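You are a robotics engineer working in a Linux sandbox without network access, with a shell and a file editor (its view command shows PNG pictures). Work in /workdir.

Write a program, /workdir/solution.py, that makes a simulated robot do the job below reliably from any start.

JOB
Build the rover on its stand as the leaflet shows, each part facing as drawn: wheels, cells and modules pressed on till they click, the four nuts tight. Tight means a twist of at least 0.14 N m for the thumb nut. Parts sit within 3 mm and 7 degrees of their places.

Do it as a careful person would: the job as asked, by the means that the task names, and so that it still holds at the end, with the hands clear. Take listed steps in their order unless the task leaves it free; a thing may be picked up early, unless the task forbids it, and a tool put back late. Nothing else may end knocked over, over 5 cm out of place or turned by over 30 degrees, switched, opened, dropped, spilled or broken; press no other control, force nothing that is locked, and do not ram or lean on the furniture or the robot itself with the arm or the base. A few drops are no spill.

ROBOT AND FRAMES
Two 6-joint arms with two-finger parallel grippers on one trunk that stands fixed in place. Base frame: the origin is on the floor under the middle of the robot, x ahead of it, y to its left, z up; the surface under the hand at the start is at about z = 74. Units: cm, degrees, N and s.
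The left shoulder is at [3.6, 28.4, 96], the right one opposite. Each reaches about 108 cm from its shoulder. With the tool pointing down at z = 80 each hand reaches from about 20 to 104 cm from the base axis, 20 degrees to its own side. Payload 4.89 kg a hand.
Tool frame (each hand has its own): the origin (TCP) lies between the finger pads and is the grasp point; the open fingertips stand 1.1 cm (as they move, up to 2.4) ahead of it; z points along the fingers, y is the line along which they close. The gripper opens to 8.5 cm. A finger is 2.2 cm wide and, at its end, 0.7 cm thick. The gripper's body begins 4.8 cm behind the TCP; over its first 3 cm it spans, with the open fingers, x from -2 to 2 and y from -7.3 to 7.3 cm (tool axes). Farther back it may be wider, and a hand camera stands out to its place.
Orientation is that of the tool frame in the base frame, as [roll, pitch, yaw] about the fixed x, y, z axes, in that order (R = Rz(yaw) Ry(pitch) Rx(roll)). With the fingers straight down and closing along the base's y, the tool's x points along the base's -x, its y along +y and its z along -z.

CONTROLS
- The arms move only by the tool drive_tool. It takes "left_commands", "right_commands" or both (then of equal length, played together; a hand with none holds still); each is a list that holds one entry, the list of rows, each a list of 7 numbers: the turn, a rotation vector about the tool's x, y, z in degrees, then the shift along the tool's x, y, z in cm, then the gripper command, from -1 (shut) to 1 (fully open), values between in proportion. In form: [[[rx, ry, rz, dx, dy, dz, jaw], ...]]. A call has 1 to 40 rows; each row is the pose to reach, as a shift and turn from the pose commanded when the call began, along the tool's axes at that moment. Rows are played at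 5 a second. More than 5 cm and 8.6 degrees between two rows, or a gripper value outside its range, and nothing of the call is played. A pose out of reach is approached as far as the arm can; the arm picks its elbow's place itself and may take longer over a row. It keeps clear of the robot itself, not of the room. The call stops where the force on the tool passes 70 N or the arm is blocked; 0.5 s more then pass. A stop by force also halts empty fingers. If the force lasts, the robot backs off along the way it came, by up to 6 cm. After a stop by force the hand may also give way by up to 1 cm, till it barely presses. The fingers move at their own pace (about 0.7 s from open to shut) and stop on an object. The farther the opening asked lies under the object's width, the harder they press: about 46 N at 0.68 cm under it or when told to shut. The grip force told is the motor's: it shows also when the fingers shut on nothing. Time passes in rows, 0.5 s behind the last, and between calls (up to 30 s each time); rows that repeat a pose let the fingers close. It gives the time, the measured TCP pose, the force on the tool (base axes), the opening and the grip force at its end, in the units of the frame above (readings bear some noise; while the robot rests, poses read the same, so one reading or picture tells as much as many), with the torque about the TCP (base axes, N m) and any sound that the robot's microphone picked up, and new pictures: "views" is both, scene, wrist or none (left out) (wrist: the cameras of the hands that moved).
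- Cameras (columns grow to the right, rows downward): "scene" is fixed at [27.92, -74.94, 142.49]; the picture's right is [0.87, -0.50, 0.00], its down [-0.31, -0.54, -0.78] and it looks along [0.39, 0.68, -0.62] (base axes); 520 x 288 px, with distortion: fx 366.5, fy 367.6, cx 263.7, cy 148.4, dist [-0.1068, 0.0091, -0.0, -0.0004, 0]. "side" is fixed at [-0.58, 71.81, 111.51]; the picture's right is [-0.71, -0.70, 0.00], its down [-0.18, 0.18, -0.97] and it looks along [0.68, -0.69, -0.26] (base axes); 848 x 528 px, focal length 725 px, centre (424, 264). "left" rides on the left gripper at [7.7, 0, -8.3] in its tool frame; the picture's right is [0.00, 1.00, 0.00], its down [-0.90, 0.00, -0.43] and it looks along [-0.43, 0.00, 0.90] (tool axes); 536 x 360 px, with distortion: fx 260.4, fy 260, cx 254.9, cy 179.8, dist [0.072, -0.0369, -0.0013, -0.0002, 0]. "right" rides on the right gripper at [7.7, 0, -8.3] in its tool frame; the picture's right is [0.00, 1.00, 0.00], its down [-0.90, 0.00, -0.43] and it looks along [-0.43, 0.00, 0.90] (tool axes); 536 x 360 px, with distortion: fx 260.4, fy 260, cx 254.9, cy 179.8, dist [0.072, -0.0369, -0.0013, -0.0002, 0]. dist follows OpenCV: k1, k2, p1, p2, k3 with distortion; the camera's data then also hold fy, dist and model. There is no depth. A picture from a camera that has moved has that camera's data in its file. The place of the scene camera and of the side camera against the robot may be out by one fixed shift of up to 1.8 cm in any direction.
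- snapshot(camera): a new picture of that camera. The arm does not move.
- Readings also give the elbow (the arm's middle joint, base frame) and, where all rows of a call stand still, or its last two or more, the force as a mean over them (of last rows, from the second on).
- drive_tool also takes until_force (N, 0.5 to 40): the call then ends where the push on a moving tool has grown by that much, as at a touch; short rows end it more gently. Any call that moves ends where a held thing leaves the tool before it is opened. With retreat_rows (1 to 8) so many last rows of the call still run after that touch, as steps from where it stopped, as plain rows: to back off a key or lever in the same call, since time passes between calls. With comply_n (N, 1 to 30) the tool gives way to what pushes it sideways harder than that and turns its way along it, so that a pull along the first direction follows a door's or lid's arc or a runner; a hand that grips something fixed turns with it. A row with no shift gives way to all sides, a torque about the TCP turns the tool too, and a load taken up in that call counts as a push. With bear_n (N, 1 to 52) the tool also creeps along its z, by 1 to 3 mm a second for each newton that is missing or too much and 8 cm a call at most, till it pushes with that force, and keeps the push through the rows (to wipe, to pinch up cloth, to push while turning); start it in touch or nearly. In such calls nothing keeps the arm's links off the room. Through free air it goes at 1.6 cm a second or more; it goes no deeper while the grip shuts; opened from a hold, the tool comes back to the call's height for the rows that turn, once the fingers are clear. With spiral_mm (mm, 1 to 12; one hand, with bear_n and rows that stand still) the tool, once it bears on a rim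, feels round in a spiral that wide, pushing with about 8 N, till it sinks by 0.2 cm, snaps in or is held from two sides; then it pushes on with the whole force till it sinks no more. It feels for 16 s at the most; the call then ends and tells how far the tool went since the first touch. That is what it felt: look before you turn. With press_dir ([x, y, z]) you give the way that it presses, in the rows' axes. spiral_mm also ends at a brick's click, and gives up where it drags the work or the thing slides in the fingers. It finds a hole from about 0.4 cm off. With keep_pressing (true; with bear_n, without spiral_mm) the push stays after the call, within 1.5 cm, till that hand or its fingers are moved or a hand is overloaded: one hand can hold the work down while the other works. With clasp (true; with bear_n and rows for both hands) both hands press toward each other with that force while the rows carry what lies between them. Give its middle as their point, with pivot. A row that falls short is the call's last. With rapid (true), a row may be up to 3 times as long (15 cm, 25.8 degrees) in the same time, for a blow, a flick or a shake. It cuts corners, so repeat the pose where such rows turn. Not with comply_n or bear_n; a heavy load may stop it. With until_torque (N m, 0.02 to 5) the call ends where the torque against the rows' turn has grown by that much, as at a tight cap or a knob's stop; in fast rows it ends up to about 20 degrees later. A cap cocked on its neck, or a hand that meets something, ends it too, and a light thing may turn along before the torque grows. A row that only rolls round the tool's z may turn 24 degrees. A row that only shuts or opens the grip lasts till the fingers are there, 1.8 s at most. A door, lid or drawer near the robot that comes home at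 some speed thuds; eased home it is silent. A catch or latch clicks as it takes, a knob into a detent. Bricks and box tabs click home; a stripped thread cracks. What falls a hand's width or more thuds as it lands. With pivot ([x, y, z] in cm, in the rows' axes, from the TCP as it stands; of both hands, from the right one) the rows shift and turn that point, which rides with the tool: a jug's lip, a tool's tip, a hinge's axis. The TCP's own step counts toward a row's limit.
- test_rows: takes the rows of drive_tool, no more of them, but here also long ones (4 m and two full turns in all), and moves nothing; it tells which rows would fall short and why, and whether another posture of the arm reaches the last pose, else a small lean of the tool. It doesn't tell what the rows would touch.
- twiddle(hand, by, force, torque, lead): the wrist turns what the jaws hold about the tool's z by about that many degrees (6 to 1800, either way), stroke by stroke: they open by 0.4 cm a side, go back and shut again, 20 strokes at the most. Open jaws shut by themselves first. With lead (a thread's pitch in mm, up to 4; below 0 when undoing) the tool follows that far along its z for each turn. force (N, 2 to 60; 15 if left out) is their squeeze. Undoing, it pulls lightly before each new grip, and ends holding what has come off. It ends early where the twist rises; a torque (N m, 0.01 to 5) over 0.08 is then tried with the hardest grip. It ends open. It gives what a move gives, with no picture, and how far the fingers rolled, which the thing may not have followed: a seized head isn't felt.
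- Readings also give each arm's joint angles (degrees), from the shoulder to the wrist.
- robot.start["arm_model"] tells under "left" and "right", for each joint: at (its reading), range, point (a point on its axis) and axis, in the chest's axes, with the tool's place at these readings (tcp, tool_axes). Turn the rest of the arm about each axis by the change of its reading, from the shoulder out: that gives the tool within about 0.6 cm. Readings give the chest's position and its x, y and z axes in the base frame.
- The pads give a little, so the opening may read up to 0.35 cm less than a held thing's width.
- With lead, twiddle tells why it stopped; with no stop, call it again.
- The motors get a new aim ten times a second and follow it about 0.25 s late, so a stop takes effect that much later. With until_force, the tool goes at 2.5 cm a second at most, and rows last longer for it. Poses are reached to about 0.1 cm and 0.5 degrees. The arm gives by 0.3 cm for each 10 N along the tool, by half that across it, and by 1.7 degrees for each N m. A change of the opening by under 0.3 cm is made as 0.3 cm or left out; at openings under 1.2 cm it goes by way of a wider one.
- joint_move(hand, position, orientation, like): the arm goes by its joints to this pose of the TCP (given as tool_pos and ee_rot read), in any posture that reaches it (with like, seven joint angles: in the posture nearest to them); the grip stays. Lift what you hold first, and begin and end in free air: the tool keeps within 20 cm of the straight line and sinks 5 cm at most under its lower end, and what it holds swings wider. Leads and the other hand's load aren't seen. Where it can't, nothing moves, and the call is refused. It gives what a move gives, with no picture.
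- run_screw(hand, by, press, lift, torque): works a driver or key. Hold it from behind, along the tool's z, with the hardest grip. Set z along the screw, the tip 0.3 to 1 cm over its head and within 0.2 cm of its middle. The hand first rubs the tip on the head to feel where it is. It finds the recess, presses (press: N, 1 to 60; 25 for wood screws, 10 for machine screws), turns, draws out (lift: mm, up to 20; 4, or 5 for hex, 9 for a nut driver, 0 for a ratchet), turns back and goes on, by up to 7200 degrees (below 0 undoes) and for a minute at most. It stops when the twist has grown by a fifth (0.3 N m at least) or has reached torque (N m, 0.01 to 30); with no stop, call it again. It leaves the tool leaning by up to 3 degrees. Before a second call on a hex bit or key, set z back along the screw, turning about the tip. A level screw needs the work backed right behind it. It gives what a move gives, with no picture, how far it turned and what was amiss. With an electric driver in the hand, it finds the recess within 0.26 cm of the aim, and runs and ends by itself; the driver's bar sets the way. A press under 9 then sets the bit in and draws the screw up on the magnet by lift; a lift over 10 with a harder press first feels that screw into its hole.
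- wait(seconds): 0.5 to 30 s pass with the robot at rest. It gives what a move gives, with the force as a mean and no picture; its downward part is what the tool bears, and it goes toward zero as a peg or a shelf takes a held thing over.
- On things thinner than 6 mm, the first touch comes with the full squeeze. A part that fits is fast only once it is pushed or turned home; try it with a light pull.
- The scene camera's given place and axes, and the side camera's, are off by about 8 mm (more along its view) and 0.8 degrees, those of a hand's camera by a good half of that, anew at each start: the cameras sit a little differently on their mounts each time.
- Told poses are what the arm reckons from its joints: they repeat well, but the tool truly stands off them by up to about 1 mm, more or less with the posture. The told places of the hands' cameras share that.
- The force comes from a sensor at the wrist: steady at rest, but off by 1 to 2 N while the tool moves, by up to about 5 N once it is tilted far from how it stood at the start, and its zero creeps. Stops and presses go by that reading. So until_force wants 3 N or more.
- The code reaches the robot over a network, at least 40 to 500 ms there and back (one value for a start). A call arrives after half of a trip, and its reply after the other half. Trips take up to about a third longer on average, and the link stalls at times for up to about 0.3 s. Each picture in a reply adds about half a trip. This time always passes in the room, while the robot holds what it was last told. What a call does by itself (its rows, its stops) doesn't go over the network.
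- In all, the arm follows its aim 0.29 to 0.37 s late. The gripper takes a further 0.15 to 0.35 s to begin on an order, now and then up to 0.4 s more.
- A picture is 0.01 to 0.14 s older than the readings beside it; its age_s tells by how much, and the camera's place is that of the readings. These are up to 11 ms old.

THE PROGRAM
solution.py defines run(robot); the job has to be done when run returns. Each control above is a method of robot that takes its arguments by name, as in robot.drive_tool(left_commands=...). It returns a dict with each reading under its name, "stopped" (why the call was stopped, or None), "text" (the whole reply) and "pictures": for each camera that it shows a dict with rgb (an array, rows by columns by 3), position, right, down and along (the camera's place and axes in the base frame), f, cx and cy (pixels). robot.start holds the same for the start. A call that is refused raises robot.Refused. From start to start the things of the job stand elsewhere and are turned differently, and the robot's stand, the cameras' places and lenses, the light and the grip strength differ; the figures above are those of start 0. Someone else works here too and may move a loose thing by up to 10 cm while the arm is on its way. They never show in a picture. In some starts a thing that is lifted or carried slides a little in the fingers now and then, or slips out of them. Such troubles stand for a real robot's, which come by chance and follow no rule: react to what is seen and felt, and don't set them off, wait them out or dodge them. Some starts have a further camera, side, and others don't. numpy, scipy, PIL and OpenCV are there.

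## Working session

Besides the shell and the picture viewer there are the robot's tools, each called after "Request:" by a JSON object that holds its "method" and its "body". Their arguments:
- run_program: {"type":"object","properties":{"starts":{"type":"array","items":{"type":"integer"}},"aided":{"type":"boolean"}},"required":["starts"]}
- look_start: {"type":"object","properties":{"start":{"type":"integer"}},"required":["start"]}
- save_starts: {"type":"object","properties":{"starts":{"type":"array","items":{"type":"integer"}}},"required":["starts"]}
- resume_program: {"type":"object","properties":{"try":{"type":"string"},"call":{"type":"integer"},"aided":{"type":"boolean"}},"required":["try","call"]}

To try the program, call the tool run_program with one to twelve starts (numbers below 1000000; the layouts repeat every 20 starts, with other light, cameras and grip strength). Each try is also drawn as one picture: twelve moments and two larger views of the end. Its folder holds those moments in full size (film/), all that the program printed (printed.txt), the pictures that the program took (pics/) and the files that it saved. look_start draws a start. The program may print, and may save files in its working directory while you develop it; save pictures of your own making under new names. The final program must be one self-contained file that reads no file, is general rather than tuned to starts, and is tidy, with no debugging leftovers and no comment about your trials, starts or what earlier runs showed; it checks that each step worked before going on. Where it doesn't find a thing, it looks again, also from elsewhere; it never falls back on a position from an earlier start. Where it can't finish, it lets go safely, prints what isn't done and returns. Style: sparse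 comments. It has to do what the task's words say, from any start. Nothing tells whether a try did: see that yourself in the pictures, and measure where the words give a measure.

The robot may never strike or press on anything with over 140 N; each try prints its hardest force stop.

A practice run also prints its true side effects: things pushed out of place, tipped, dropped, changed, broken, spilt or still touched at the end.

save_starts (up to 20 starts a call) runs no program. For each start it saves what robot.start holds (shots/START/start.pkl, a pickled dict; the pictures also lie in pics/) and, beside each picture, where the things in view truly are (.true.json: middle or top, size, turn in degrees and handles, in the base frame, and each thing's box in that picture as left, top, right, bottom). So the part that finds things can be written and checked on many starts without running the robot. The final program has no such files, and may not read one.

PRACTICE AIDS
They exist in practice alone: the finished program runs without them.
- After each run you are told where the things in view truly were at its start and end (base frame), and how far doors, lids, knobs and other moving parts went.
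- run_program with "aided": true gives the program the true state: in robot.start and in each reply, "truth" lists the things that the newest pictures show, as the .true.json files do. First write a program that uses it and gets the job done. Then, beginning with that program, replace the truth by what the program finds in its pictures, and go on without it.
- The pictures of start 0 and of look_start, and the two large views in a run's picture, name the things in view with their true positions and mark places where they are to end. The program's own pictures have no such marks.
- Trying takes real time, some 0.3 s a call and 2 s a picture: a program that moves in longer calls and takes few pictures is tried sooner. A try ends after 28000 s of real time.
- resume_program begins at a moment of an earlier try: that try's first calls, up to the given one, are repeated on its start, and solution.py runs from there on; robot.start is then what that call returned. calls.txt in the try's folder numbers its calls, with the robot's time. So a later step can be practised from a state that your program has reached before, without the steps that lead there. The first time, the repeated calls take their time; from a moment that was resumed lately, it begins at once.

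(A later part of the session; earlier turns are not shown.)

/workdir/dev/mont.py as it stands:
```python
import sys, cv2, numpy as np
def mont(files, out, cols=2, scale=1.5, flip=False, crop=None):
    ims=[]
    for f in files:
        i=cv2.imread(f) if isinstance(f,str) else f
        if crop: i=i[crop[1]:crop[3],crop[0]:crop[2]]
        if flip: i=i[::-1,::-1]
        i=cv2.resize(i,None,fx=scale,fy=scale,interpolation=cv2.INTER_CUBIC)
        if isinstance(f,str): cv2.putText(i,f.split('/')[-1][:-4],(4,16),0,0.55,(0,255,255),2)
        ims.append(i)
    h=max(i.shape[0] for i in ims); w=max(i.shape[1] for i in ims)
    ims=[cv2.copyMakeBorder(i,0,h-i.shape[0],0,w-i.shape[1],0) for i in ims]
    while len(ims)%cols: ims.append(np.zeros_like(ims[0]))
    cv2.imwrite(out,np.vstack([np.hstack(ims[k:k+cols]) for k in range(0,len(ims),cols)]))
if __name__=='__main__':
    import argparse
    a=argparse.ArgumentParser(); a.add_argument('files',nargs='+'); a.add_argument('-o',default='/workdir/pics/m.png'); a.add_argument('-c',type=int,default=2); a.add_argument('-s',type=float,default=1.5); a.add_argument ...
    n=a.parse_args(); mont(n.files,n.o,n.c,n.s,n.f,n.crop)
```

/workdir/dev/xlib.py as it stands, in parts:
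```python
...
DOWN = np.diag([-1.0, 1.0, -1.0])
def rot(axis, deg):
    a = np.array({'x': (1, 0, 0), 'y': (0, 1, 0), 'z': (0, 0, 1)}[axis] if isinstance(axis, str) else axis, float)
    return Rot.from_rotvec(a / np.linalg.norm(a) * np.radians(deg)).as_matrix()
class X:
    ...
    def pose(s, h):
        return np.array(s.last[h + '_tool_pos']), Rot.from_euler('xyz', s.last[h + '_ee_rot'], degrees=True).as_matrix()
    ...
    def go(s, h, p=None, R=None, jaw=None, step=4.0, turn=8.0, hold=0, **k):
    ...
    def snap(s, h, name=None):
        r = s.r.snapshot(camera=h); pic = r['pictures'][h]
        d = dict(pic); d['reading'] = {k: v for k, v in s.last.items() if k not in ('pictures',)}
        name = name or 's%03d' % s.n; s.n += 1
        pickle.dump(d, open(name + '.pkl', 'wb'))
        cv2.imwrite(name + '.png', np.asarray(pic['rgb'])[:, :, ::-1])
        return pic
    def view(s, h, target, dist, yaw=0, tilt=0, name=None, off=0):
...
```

View /workdir/pics/m.png

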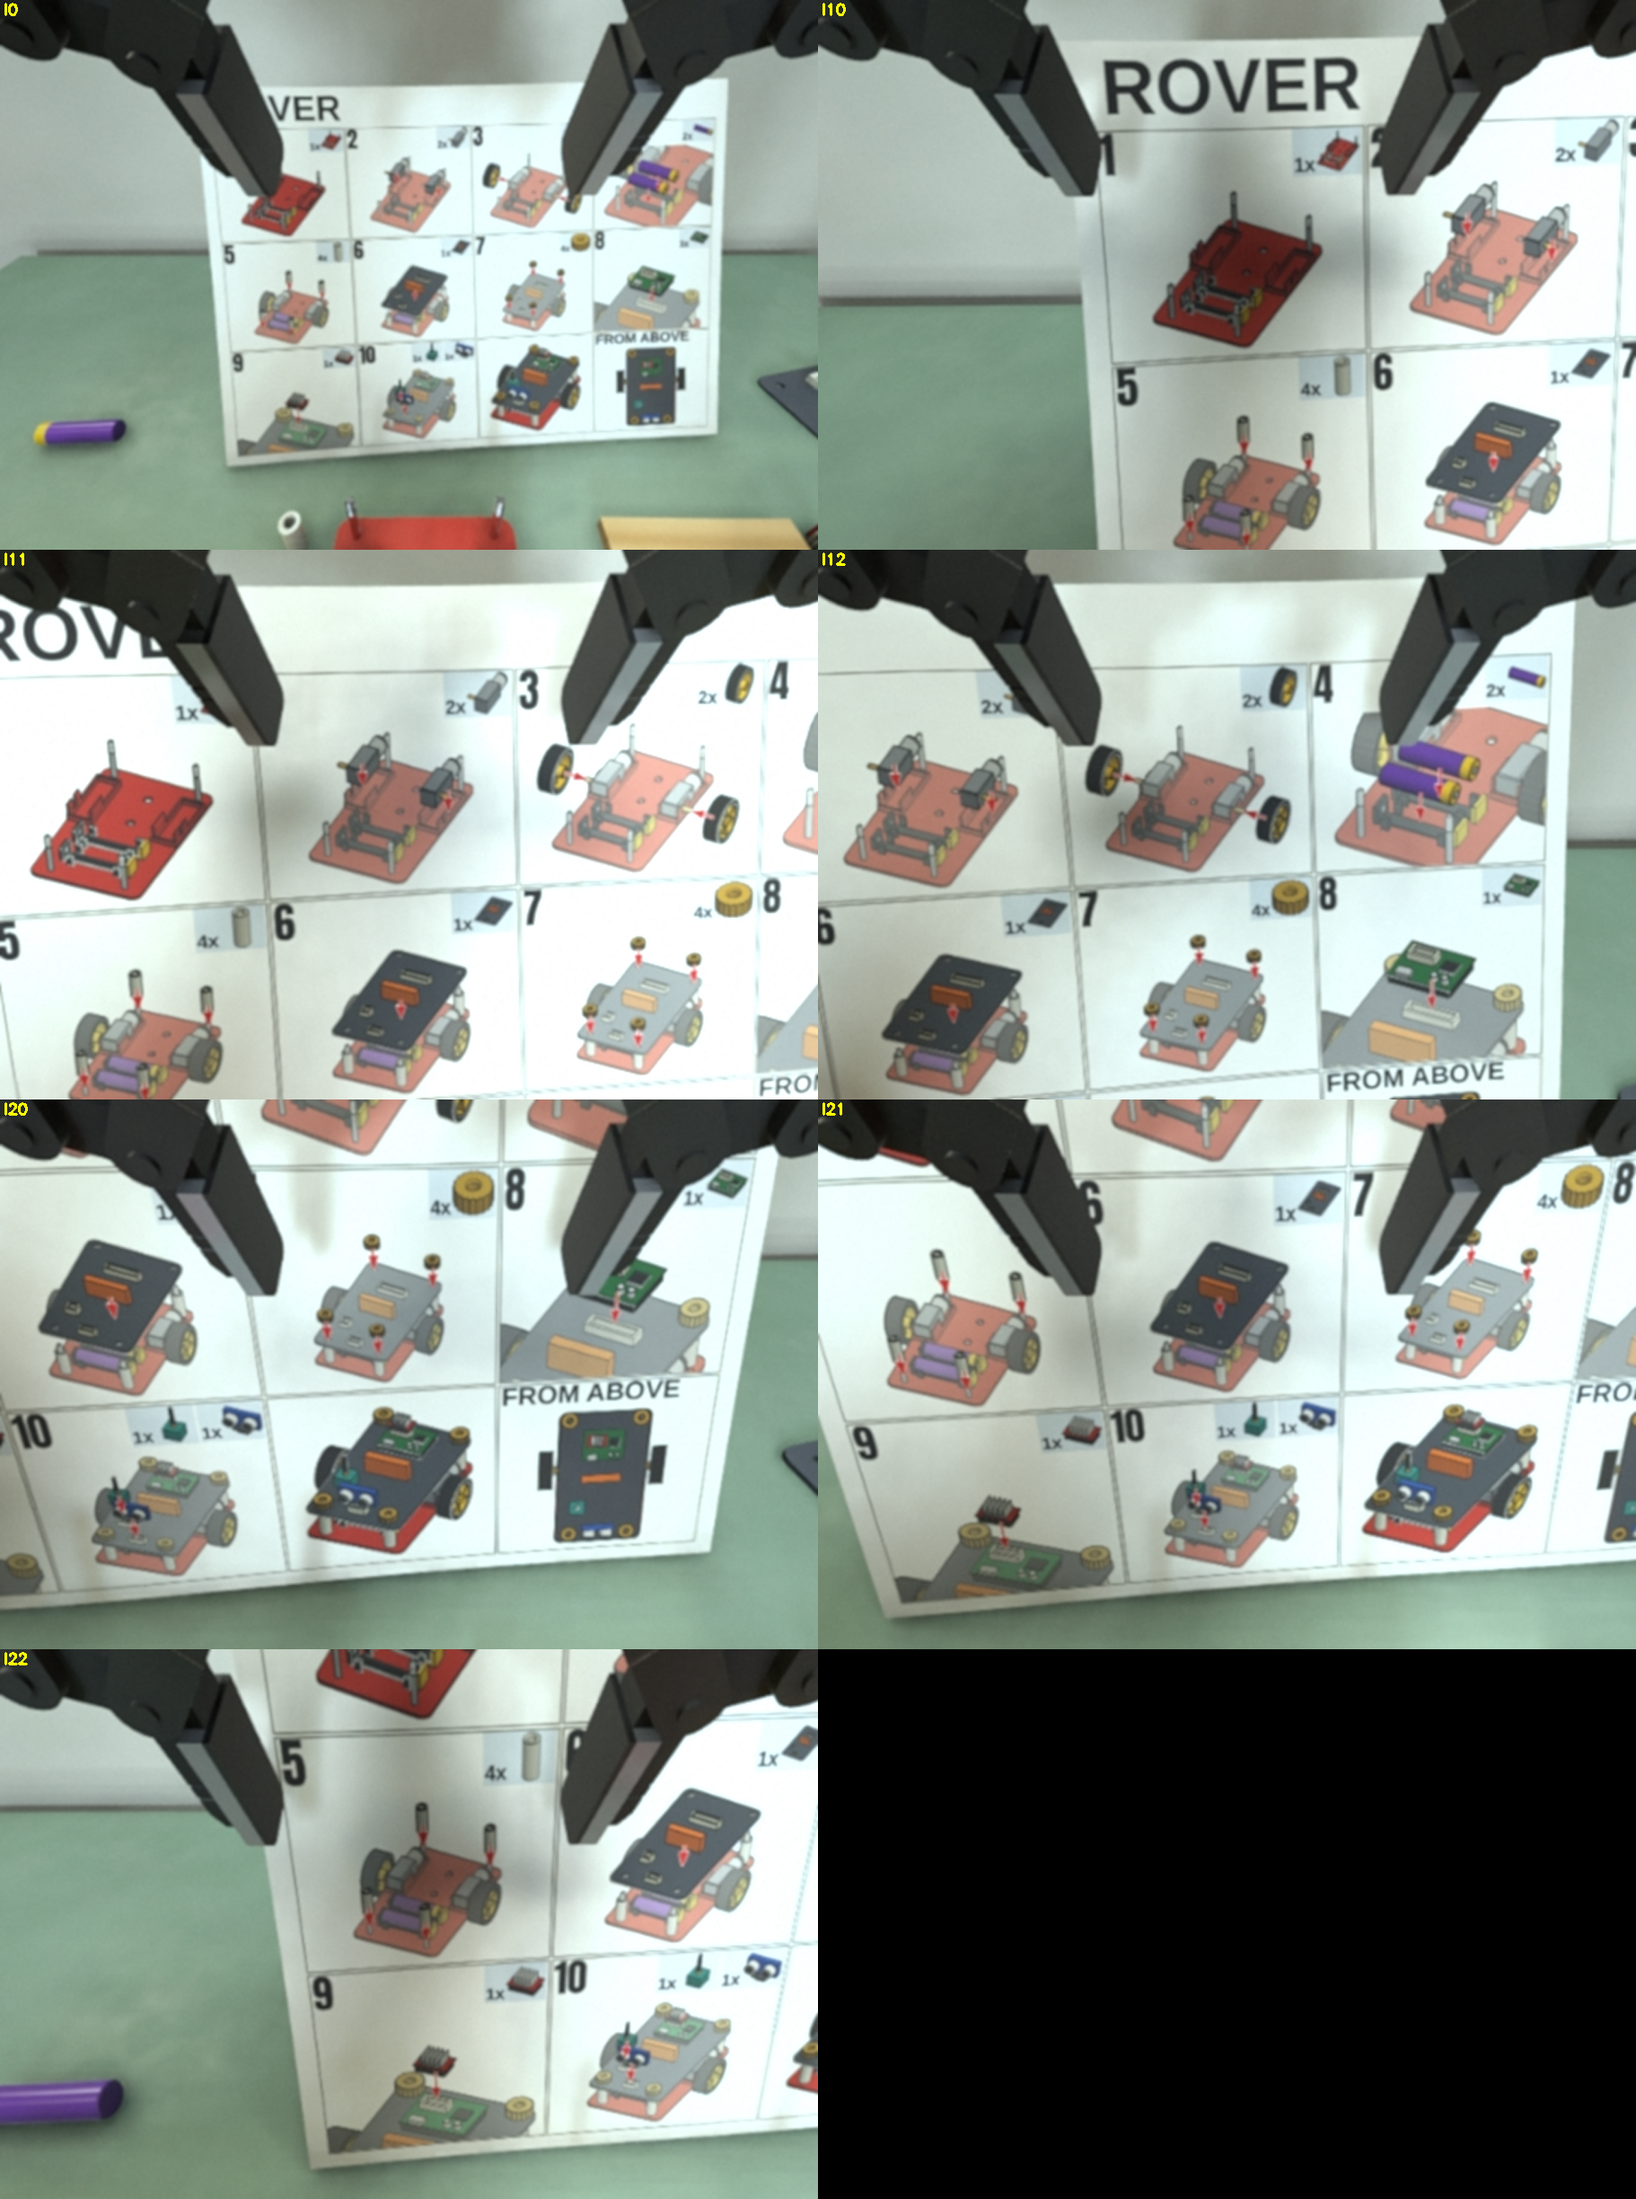

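View /workdir/pics/m2.png

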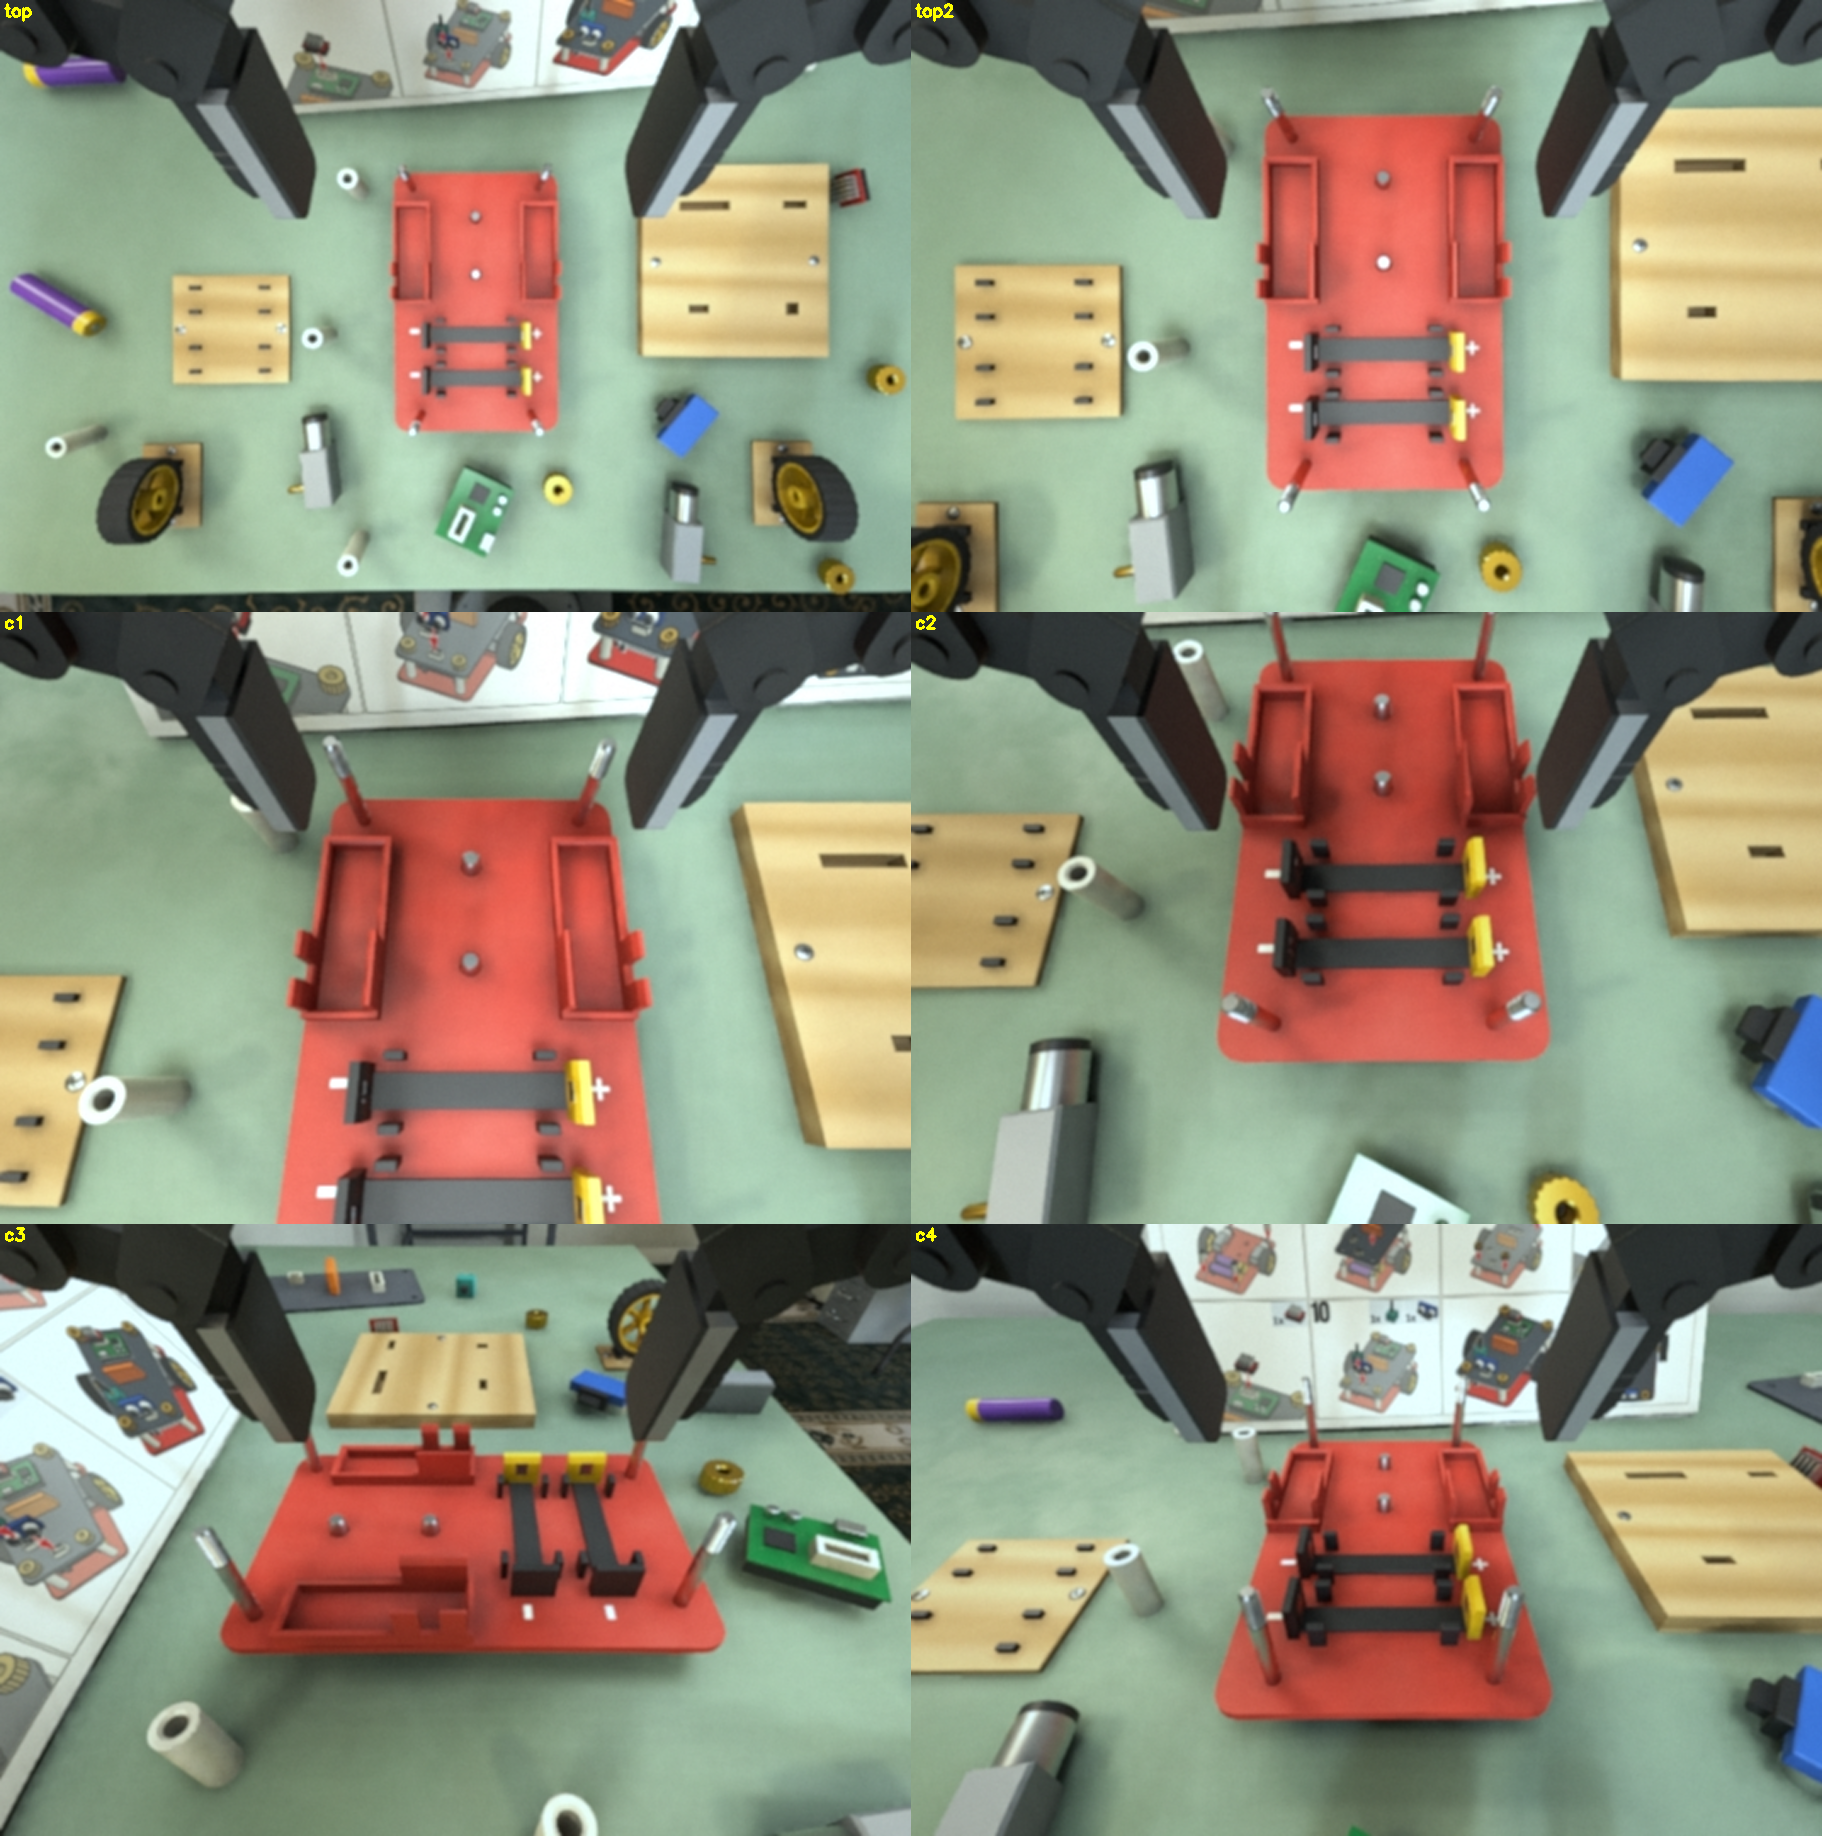

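```bash
cd /workdir; cat > dev/geo.py <<'E'
import numpy as np, cv2, pickle
def K(p): return np.array([[p['f'],0,p['cx']],[0,p.get('fy',p['f']),p['cy']],[0,0,1.]])
def ray(p,uv):
    n=cv2.undistortPoints(np.array(uv,float).reshape(-1,1,2),K(p),np.array(p.get('dist',[0]*5),float)).reshape(-1,2)
    return n[:,:1]*p['right']+n[:,1:]*p['down']+p['along']
def onz(p,uv,z):
    r=ray(p,uv); return p['position']+r*((z-p['position'][2])/r[:,2:])
def proj(p,X):
    d=np.atleast_2d(X)-p['position']; c=np.c_[d@p['right'],d@p['down'],d@p['along']]
    return cv2.projectPoints(c,np.zeros(3),np.zeros(3),K(p),np.array(p.get('dist',[0]*5),float))[0].reshape(-1,2)
def load(f): return pickle.load(open(f,'rb'))
E
python3 - <<'E'
import sys; sys.path.insert(0,'dev')
from geo import *
p=load('shots/0/start.pkl')['pictures']['right']
print(onz(p,[(361,128),(203,188),(271,225),(204,260)],75))
E
cat > dev/e2.py <<'E'
def run(robot):
    x = X(robot); t0=time.time()
    x.go('left', [55,40,110])
    for nm,c in (('so',(61.3,-8.4,75)),('ra',(70.6,-32.7,75)),('dr',(78.4,-20.8,75))):
        x.go('right',[c[0],c[1],95],DOWN)
        x.view('right', c, 15, 0, 0, nm+'0', off=-15)
        for k,yaw in enumerate((0,60,120,-60,-120)):
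            if nm=='dr' and abs(yaw)>100: continue
            x.go('right',x.pose('right')[0]+[0,0,6])
            x.go('right',[c[0],c[1],92],rot('z',yaw)@DOWN)
            x.view('right', c, 15.5, yaw, 50 if nm!='so' else 35, nm+'%d'%(k+1), off=-12)
        x.go('right',x.pose('right')[0]+[0,0,8])
    x.go('right',[80,-30,95],DOWN)
    x.view('right', [85.9,-32.7,75], 22, 0, 0, 'de0', off=-8)
    x.view('right', [85.9,-32.7,75], 20, 0, 50, 'de1', off=-8)
    x.view('right', [85.9,-32.7,75], 20, 70, 55, 'de2', off=-8)
    x.go('right',[60,-25,95],DOWN)
    x.view('right', [56.2,-15.4,77], 16, 80, 60, 'wh0', off=-8)
    x.go('right',[60,-15,98],DOWN)
    x.view('right', [56.2,-15.4,77], 17, -80, 50, 'wh1', off=-8)
    x.go('right',[60,-15,98],DOWN)
    x.view('right', [54.2,8.2,75], 15, 0, 55, 'bo0', off=-12)
    x.view('right', [54.2,8.2,75], 15, 0, 0, 'bo1', off=-12)
    x.go('right',[60,-25,98],DOWN)
E
cat dev/xlib.py dev/e2.py > solution.py
```

```text
[[ 61.12757658  -7.67329059  75.        ]
 [ 71.2616992  -32.38628686  75.        ]
 [ 78.83255792 -20.72561283  75.        ]
 [ 86.93802611 -33.48988656  75.        ]]
```

Request:
{"method": "run_program", "body": {"starts": [0]}}

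```text
start 0: the program ran to its end; ended at 135 s after 84 calls; force stops 0; side effects: none; picture: runs/003_start0/film.png
truly, at the start (base frame, cm): rover motor middle [58.1, 20.7, 75.2], turned 15.0 degrees; rover motor middle [52.8, -8.2, 75.2], turned 167.0 degrees; deck spacer middle [60.0, 37.2, 75.8], turned -160.0 degrees; deck spacer middle [51.5, 17.1, 75.8], turned -116.0 degrees; deck spacer middle [67.5, 19.6, 75.8], turned 91.0 degrees; deck spacer middle [78.8, 17.1, 75.8], turned 75.0 degrees; rover deck middle [85.9, -32.7, 75.4], turned 103.0 degrees; rover wheel middle [56.2, 31.4, 77.2], turned 0.0 degrees; rover wheel middle [56.2, -15.4, 77.2], turned 180.0 degrees; rover cell middle [69.9, 39.4, 74.9], turned -122.0 degrees; rover cell middle [87.5, 38.0, 74.9], turned 92.0 degrees; thumb nut middle [49.3, -19.0, 74.6], turned 22.0 degrees; thumb nut middle [64.1, -22.8, 74.6], turned -64.0 degrees; thumb nut middle [55.7, 1.8, 74.6], turned -54.0 degrees; thumb nut middle [53.4, -29.0, 74.6], turned -16.0 degrees; control board middle [54.2, 8.2, 75.2], turned -25.0 degrees
truly, at the end (base frame, cm): rover motor middle [58.1, 20.7, 75.2], turned 15.0 degrees; rover motor middle [52.8, -8.2, 75.2], turned 167.0 degrees; deck spacer middle [60.0, 37.2, 75.8], turned -160.0 degrees; deck spacer middle [51.5, 17.1, 75.8], turned -116.0 degrees; deck spacer middle [67.5, 19.6, 75.8], turned 91.0 degrees; deck spacer middle [78.8, 17.1, 75.8], turned 75.0 degrees; rover deck middle [85.9, -32.7, 75.4], turned 103.0 degrees; rover wheel middle [56.2, 31.4, 77.2], turned 0.0 degrees; rover wheel middle [56.2, -15.4, 77.2], turned 180.0 degrees; rover cell middle [69.9, 39.4, 74.9], turned -122.0 degrees; rover cell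 middle [87.5, 38.0, 74.9], turned 92.0 degrees; thumb nut middle [49.3, -19.0, 74.6], turned 22.0 degrees; thumb nut middle [64.1, -22.8, 74.6], turned -64.0 degrees; thumb nut middle [55.7, 1.8, 74.6], turned -54.0 degrees; thumb nut middle [53.4, -29.0, 74.6], turned -16.0 degrees; control board middle [54.2, 8.2, 75.2], turned -25.0 degrees
so0 err [ 0.06  0.01 -0.03] t 5.9
so1 err [-0.01 -0.05  0.  ] t 11.4
so2 err [0.02 0.04 0.03] t 17.7
so3 err [ 0.04 -0.05  0.02] t 24.0
so4 err [ 1.85 -3.07  8.91] t 29.9
so5 err [-0.66 -2.72 14.56] t 34.0
ra0 err [-8.21 23.66 22.48] t 38.0
ra1 err [-5.53 23.71 29.18] t 42.2
ra2 err [ 0.02  0.04 -0.02] t 50.3
ra3 err [ 0.12  0.04 -0.04] t 56.9
ra4 err [ 2.95 -4.71  7.86] t 62.0
ra5 err [-0.2  -4.4  13.64] t 66.1
dr0 err [ 0.15 -0.04 -0.01] t 75.2
dr1 err [ 0.05  0.02 -0.04] t 80.8
dr2 err [ 0.11 -0.02 -0.04] t 87.3
dr4 err [0.07 0.04 0.06] t 95.2
de0 err [-0.47  0.14  0.45] t 101.8
de1 err [-0.    0.05  0.01] t 105.0
de2 err [-0.03 -0.07  0.02] t 108.4
wh0 err [0.08 0.02 0.02] t 115.2
wh1 err [0.01 0.05 0.05] t 122.2
bo0 err [ 0.01 -0.02 -0.07] t 128.8
bo1 err [0.01 0.   0.06] t 131.8
```

```bash
cd /workdir/runs/003_start0; python3 ../../dev/mont.py so0.png so1.png so2.png so3.png ra2.png ra3.png dr0.png dr1.png dr2.png dr4.png bo0.png bo1.png -f -s 2.2 -c 4 --crop 155 30 355 220 -o ../../pics/m.png;  python3 ../../dev/mont.py de0.png de1.png de2.png wh0.png wh1.png -f -s 1.7 -c 3 --crop 90 0 420 280 -o ../../pics/m2.png
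```

```text
(no output)
```

View /workdir/pics/m.png

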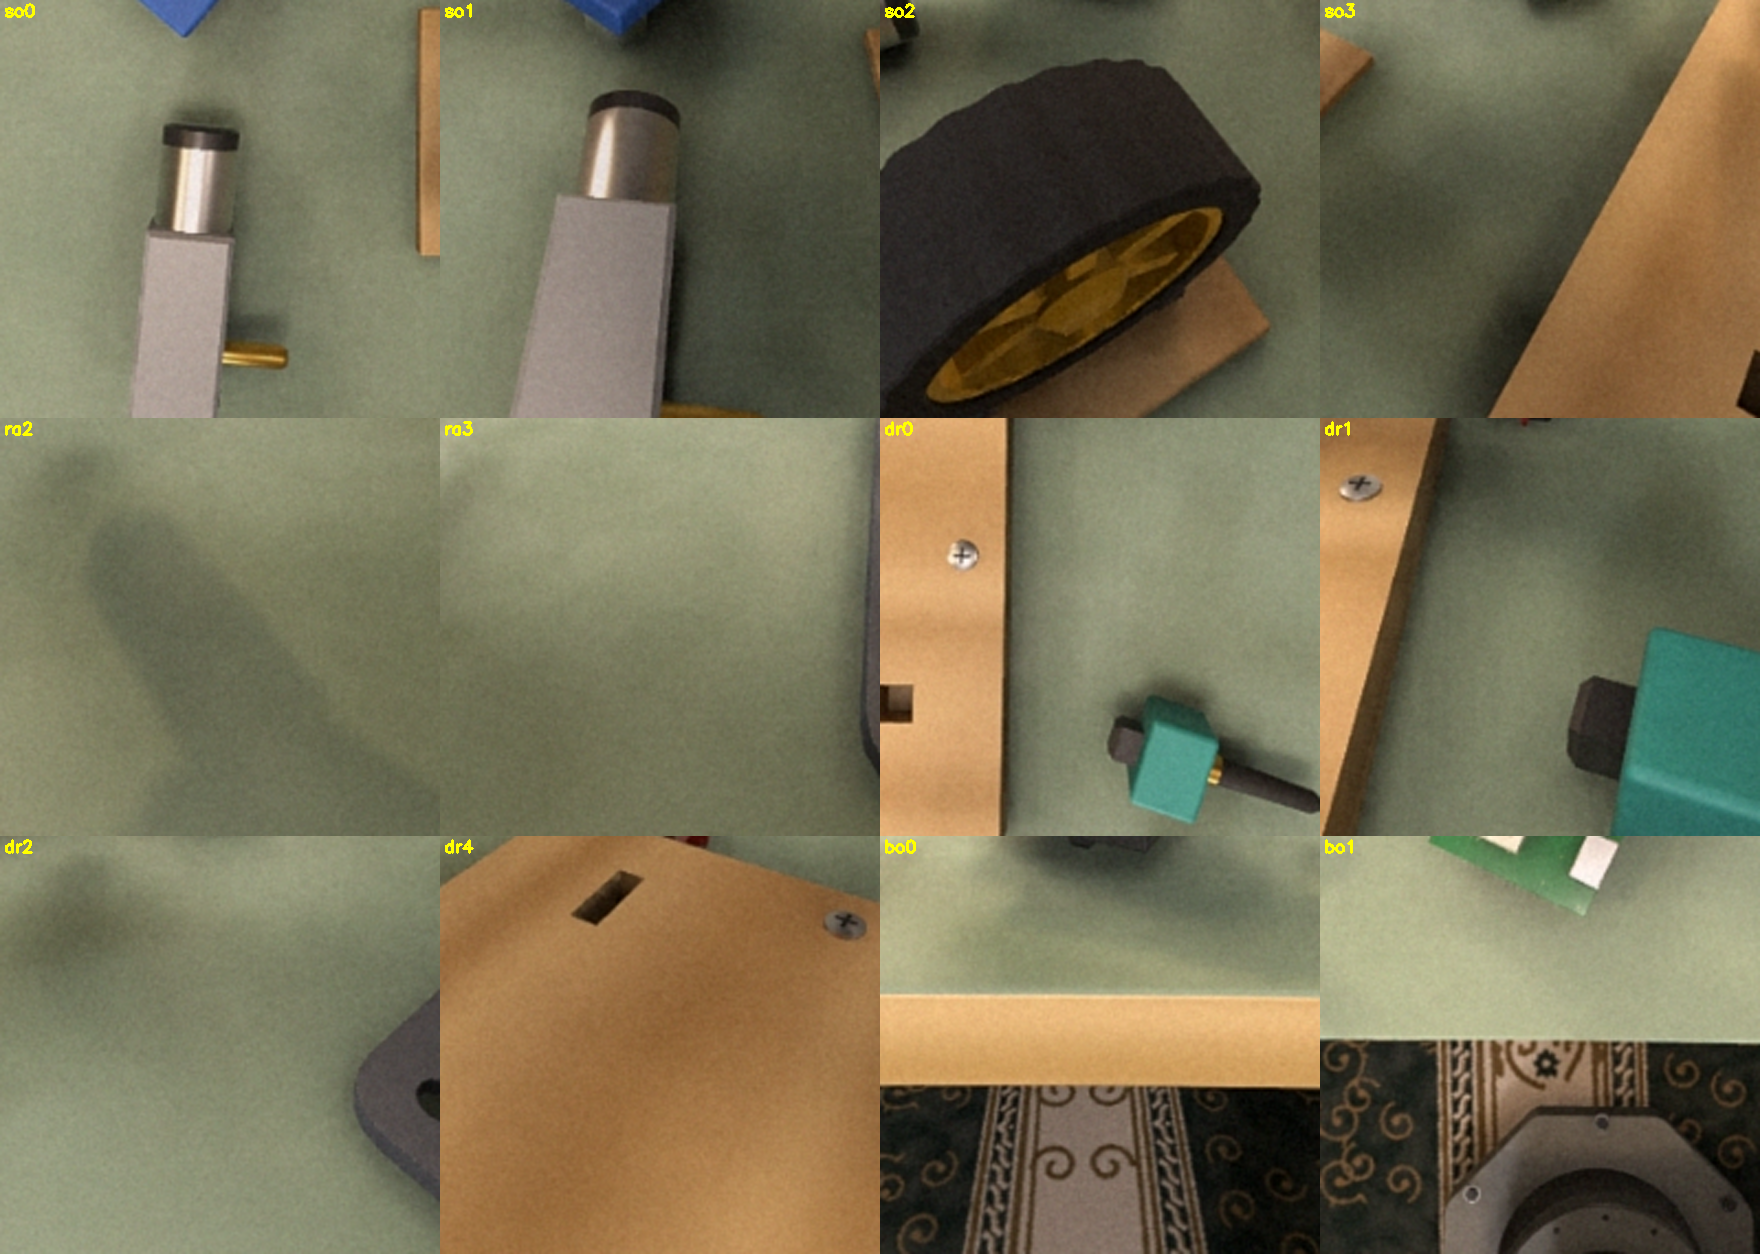

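View /workdir/pics/m2.png

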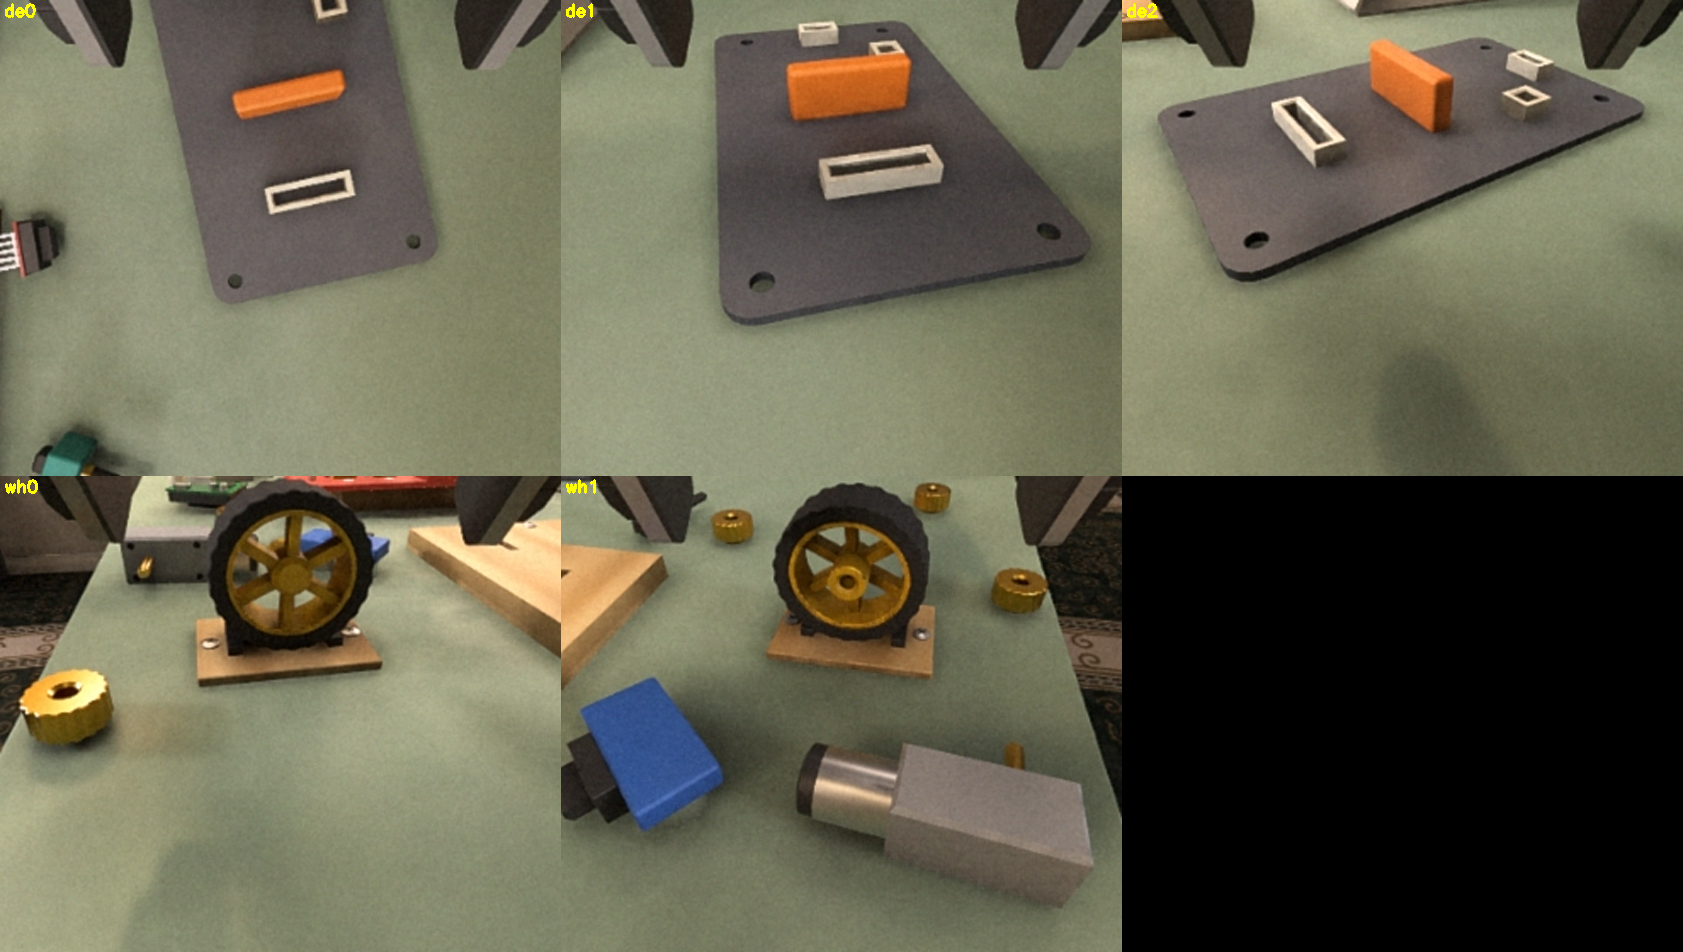

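```bash
cd /workdir/runs/003_start0; cat > ../../dev/crop.py <<'E'
import sys; sys.path.insert(0,'/workdir/dev')
from geo import *
from mont import mont
def crop(f,c,r=3.2,size=400,flip=True):
    p=load(f) if isinstance(f,str) else f
    uv=proj(p,np.array(c,float))[0]; d=(np.array(c)-p['position'])@p['along']; rp=r*p['f']/d
    s=size/2/rp; sg=-1 if flip else 1
    M=np.array([[sg*s,0,size/2-sg*s*uv[0]],[0,sg*s,size/2-sg*s*uv[1]]])
    im=cv2.warpAffine(np.ascontiguousarray(p['rgb'][:,:,::-1]),M,(size,size),flags=cv2.INTER_CUBIC)
    if isinstance(f,str): cv2.putText(im,f.split('/')[-1][:-4],(4,16),0,0.55,(0,255,255),2)
    return im
E
python3 - <<'E'
import sys; sys.path.insert(0,'/workdir/dev')
from crop import *
ims=[crop(f'so{i}.pkl',(61.3,-7.8,75)) for i in (0,1,2,3)]+[crop(f'dr{i}.pkl',(78.8,-20.7,75),2.4) for i in (0,1,2,4)]+[crop(f'bo{i}.pkl',(54.2,8.2,75),4) for i in (0,1)]+[crop('dr0.pkl',(71.5,-24,75)),crop('wh1.pkl',(56.2,-15.4,77),4)]
ims=[np.clip(255*(i/255.)**0.7,0,255).astype(np.uint8) for i in ims]
mont(ims,'/workdir/pics/m.png',4,1)
E
```

```text
(no output)
```

View /workdir/pics/m.png

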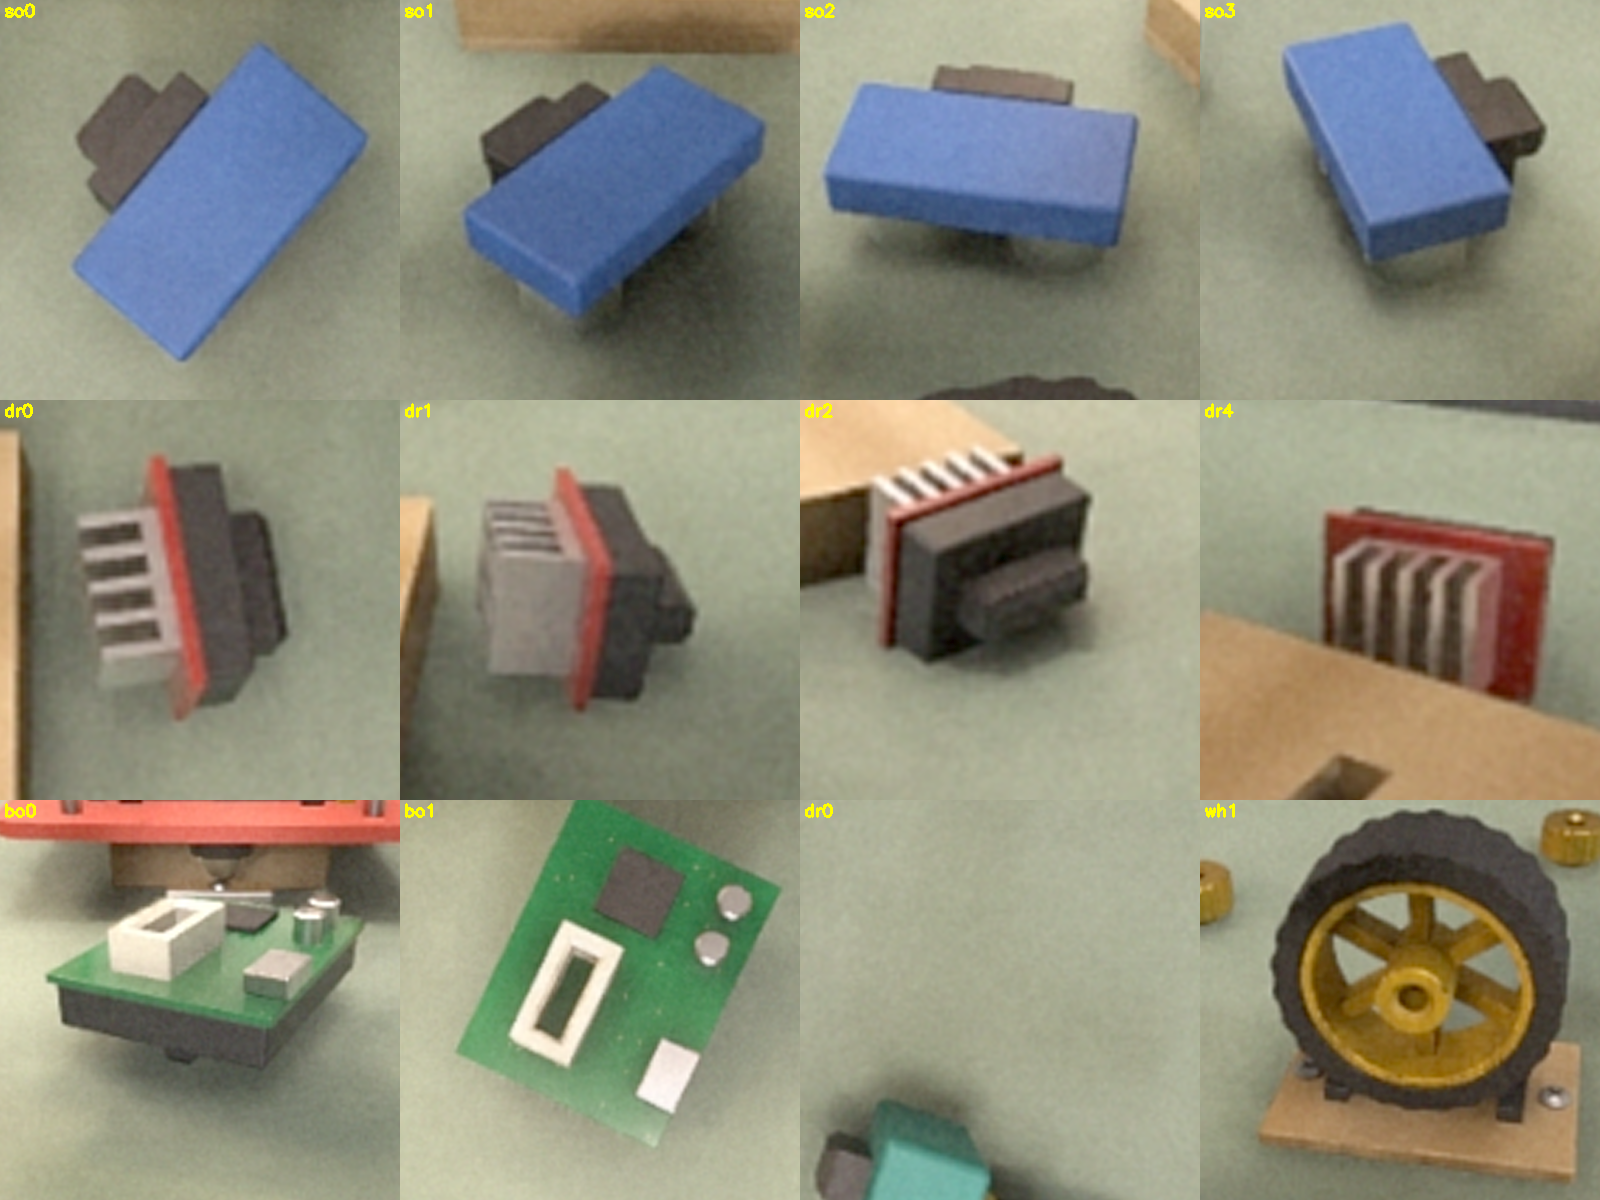

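```bash
cd /workdir; cat > dev/e3.py <<'E'
def run(robot):
    x = X(robot); t0=time.time()
    x.go('left', [55,50,110])
    C=np.array([70,8,77.])
    k=0
    for tgt,d,yaw,tilt in (((70,8,77),30,0,0),((66,2,77),30,0,5),((64,14,77),30,0,15),((70,8,77),22,0,10),((70,8,77),24,0,45),((70,8,77),24,45,40),((70,8,77),22,85,50),((70,8,77),22,85,20),((66,8,77),16,85,25),((74,8,77),17,85,25),((70,8,77),24,130,25),((70,8,77),24,40,20),((70,8,77),24,-40,10),((66,8,77),16,0,25),((68,8,77),19,60,65)):
        x.view('right', tgt, d, yaw, tilt, 'ch%02d'%k, off=6); k+=1
    x.go('right',[68,-5,98],DOWN)
    for k,(tgt,d,yaw,tilt) in enumerate((((73,-11,75),22,0,5),((73,-11,75),22,0,45),((73,-11,75),22,80,45))):
        x.view('right', tgt, d, yaw, tilt, 'ho%d'%k, off=6)
    x.go('right',[68,-5,98],DOWN)
    for i,(c) in enumerate(((94.5,-7,85.5),(90.5,-7,78.5),(90.3,2,78.5),(90,11,78.5),(89.5,20,78.5))):
        x.view('right', c, 15.5, 0, 52, 'le%d'%i, off=4)
    x.go('right',[60,-25,105],DOWN)
    x.go('left',[62,10,104],DOWN)
    for j,jaw in enumerate((1,-0.5)):
        x.go('left',jaw=jaw,hold=3)
        x.view('right',[62,10,109],26,90,90,'gs%d'%j)
    x.go('left',[62,10,104],rot('z',-90)@DOWN)
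    for j,jaw in enumerate((-0.5,0.2,1)):
        x.go('left',jaw=jaw,hold=3)
        x.view('right',[62,10,108],24,90,90,'gf%d'%j)
    x.view('right',[62,10,118],45,90,80,'gf3')
    x.go('left',[62,10,104],DOWN)
    x.view('right',[62,10,118],45,90,80,'gs3')
    x.go('right',[60,-35,100],DOWN)
    for j,jaw in enumerate((1,0.4,-0.2,-0.6,-1)):
        x.go('right',jaw=jaw,hold=3); x.snap('right','fi%d'%j); print(jaw,x.last['right_opening'],x.last['right_grip_force'])
E
cat dev/xlib.py dev/e3.py > solution.py
```

```text
(no output)
```

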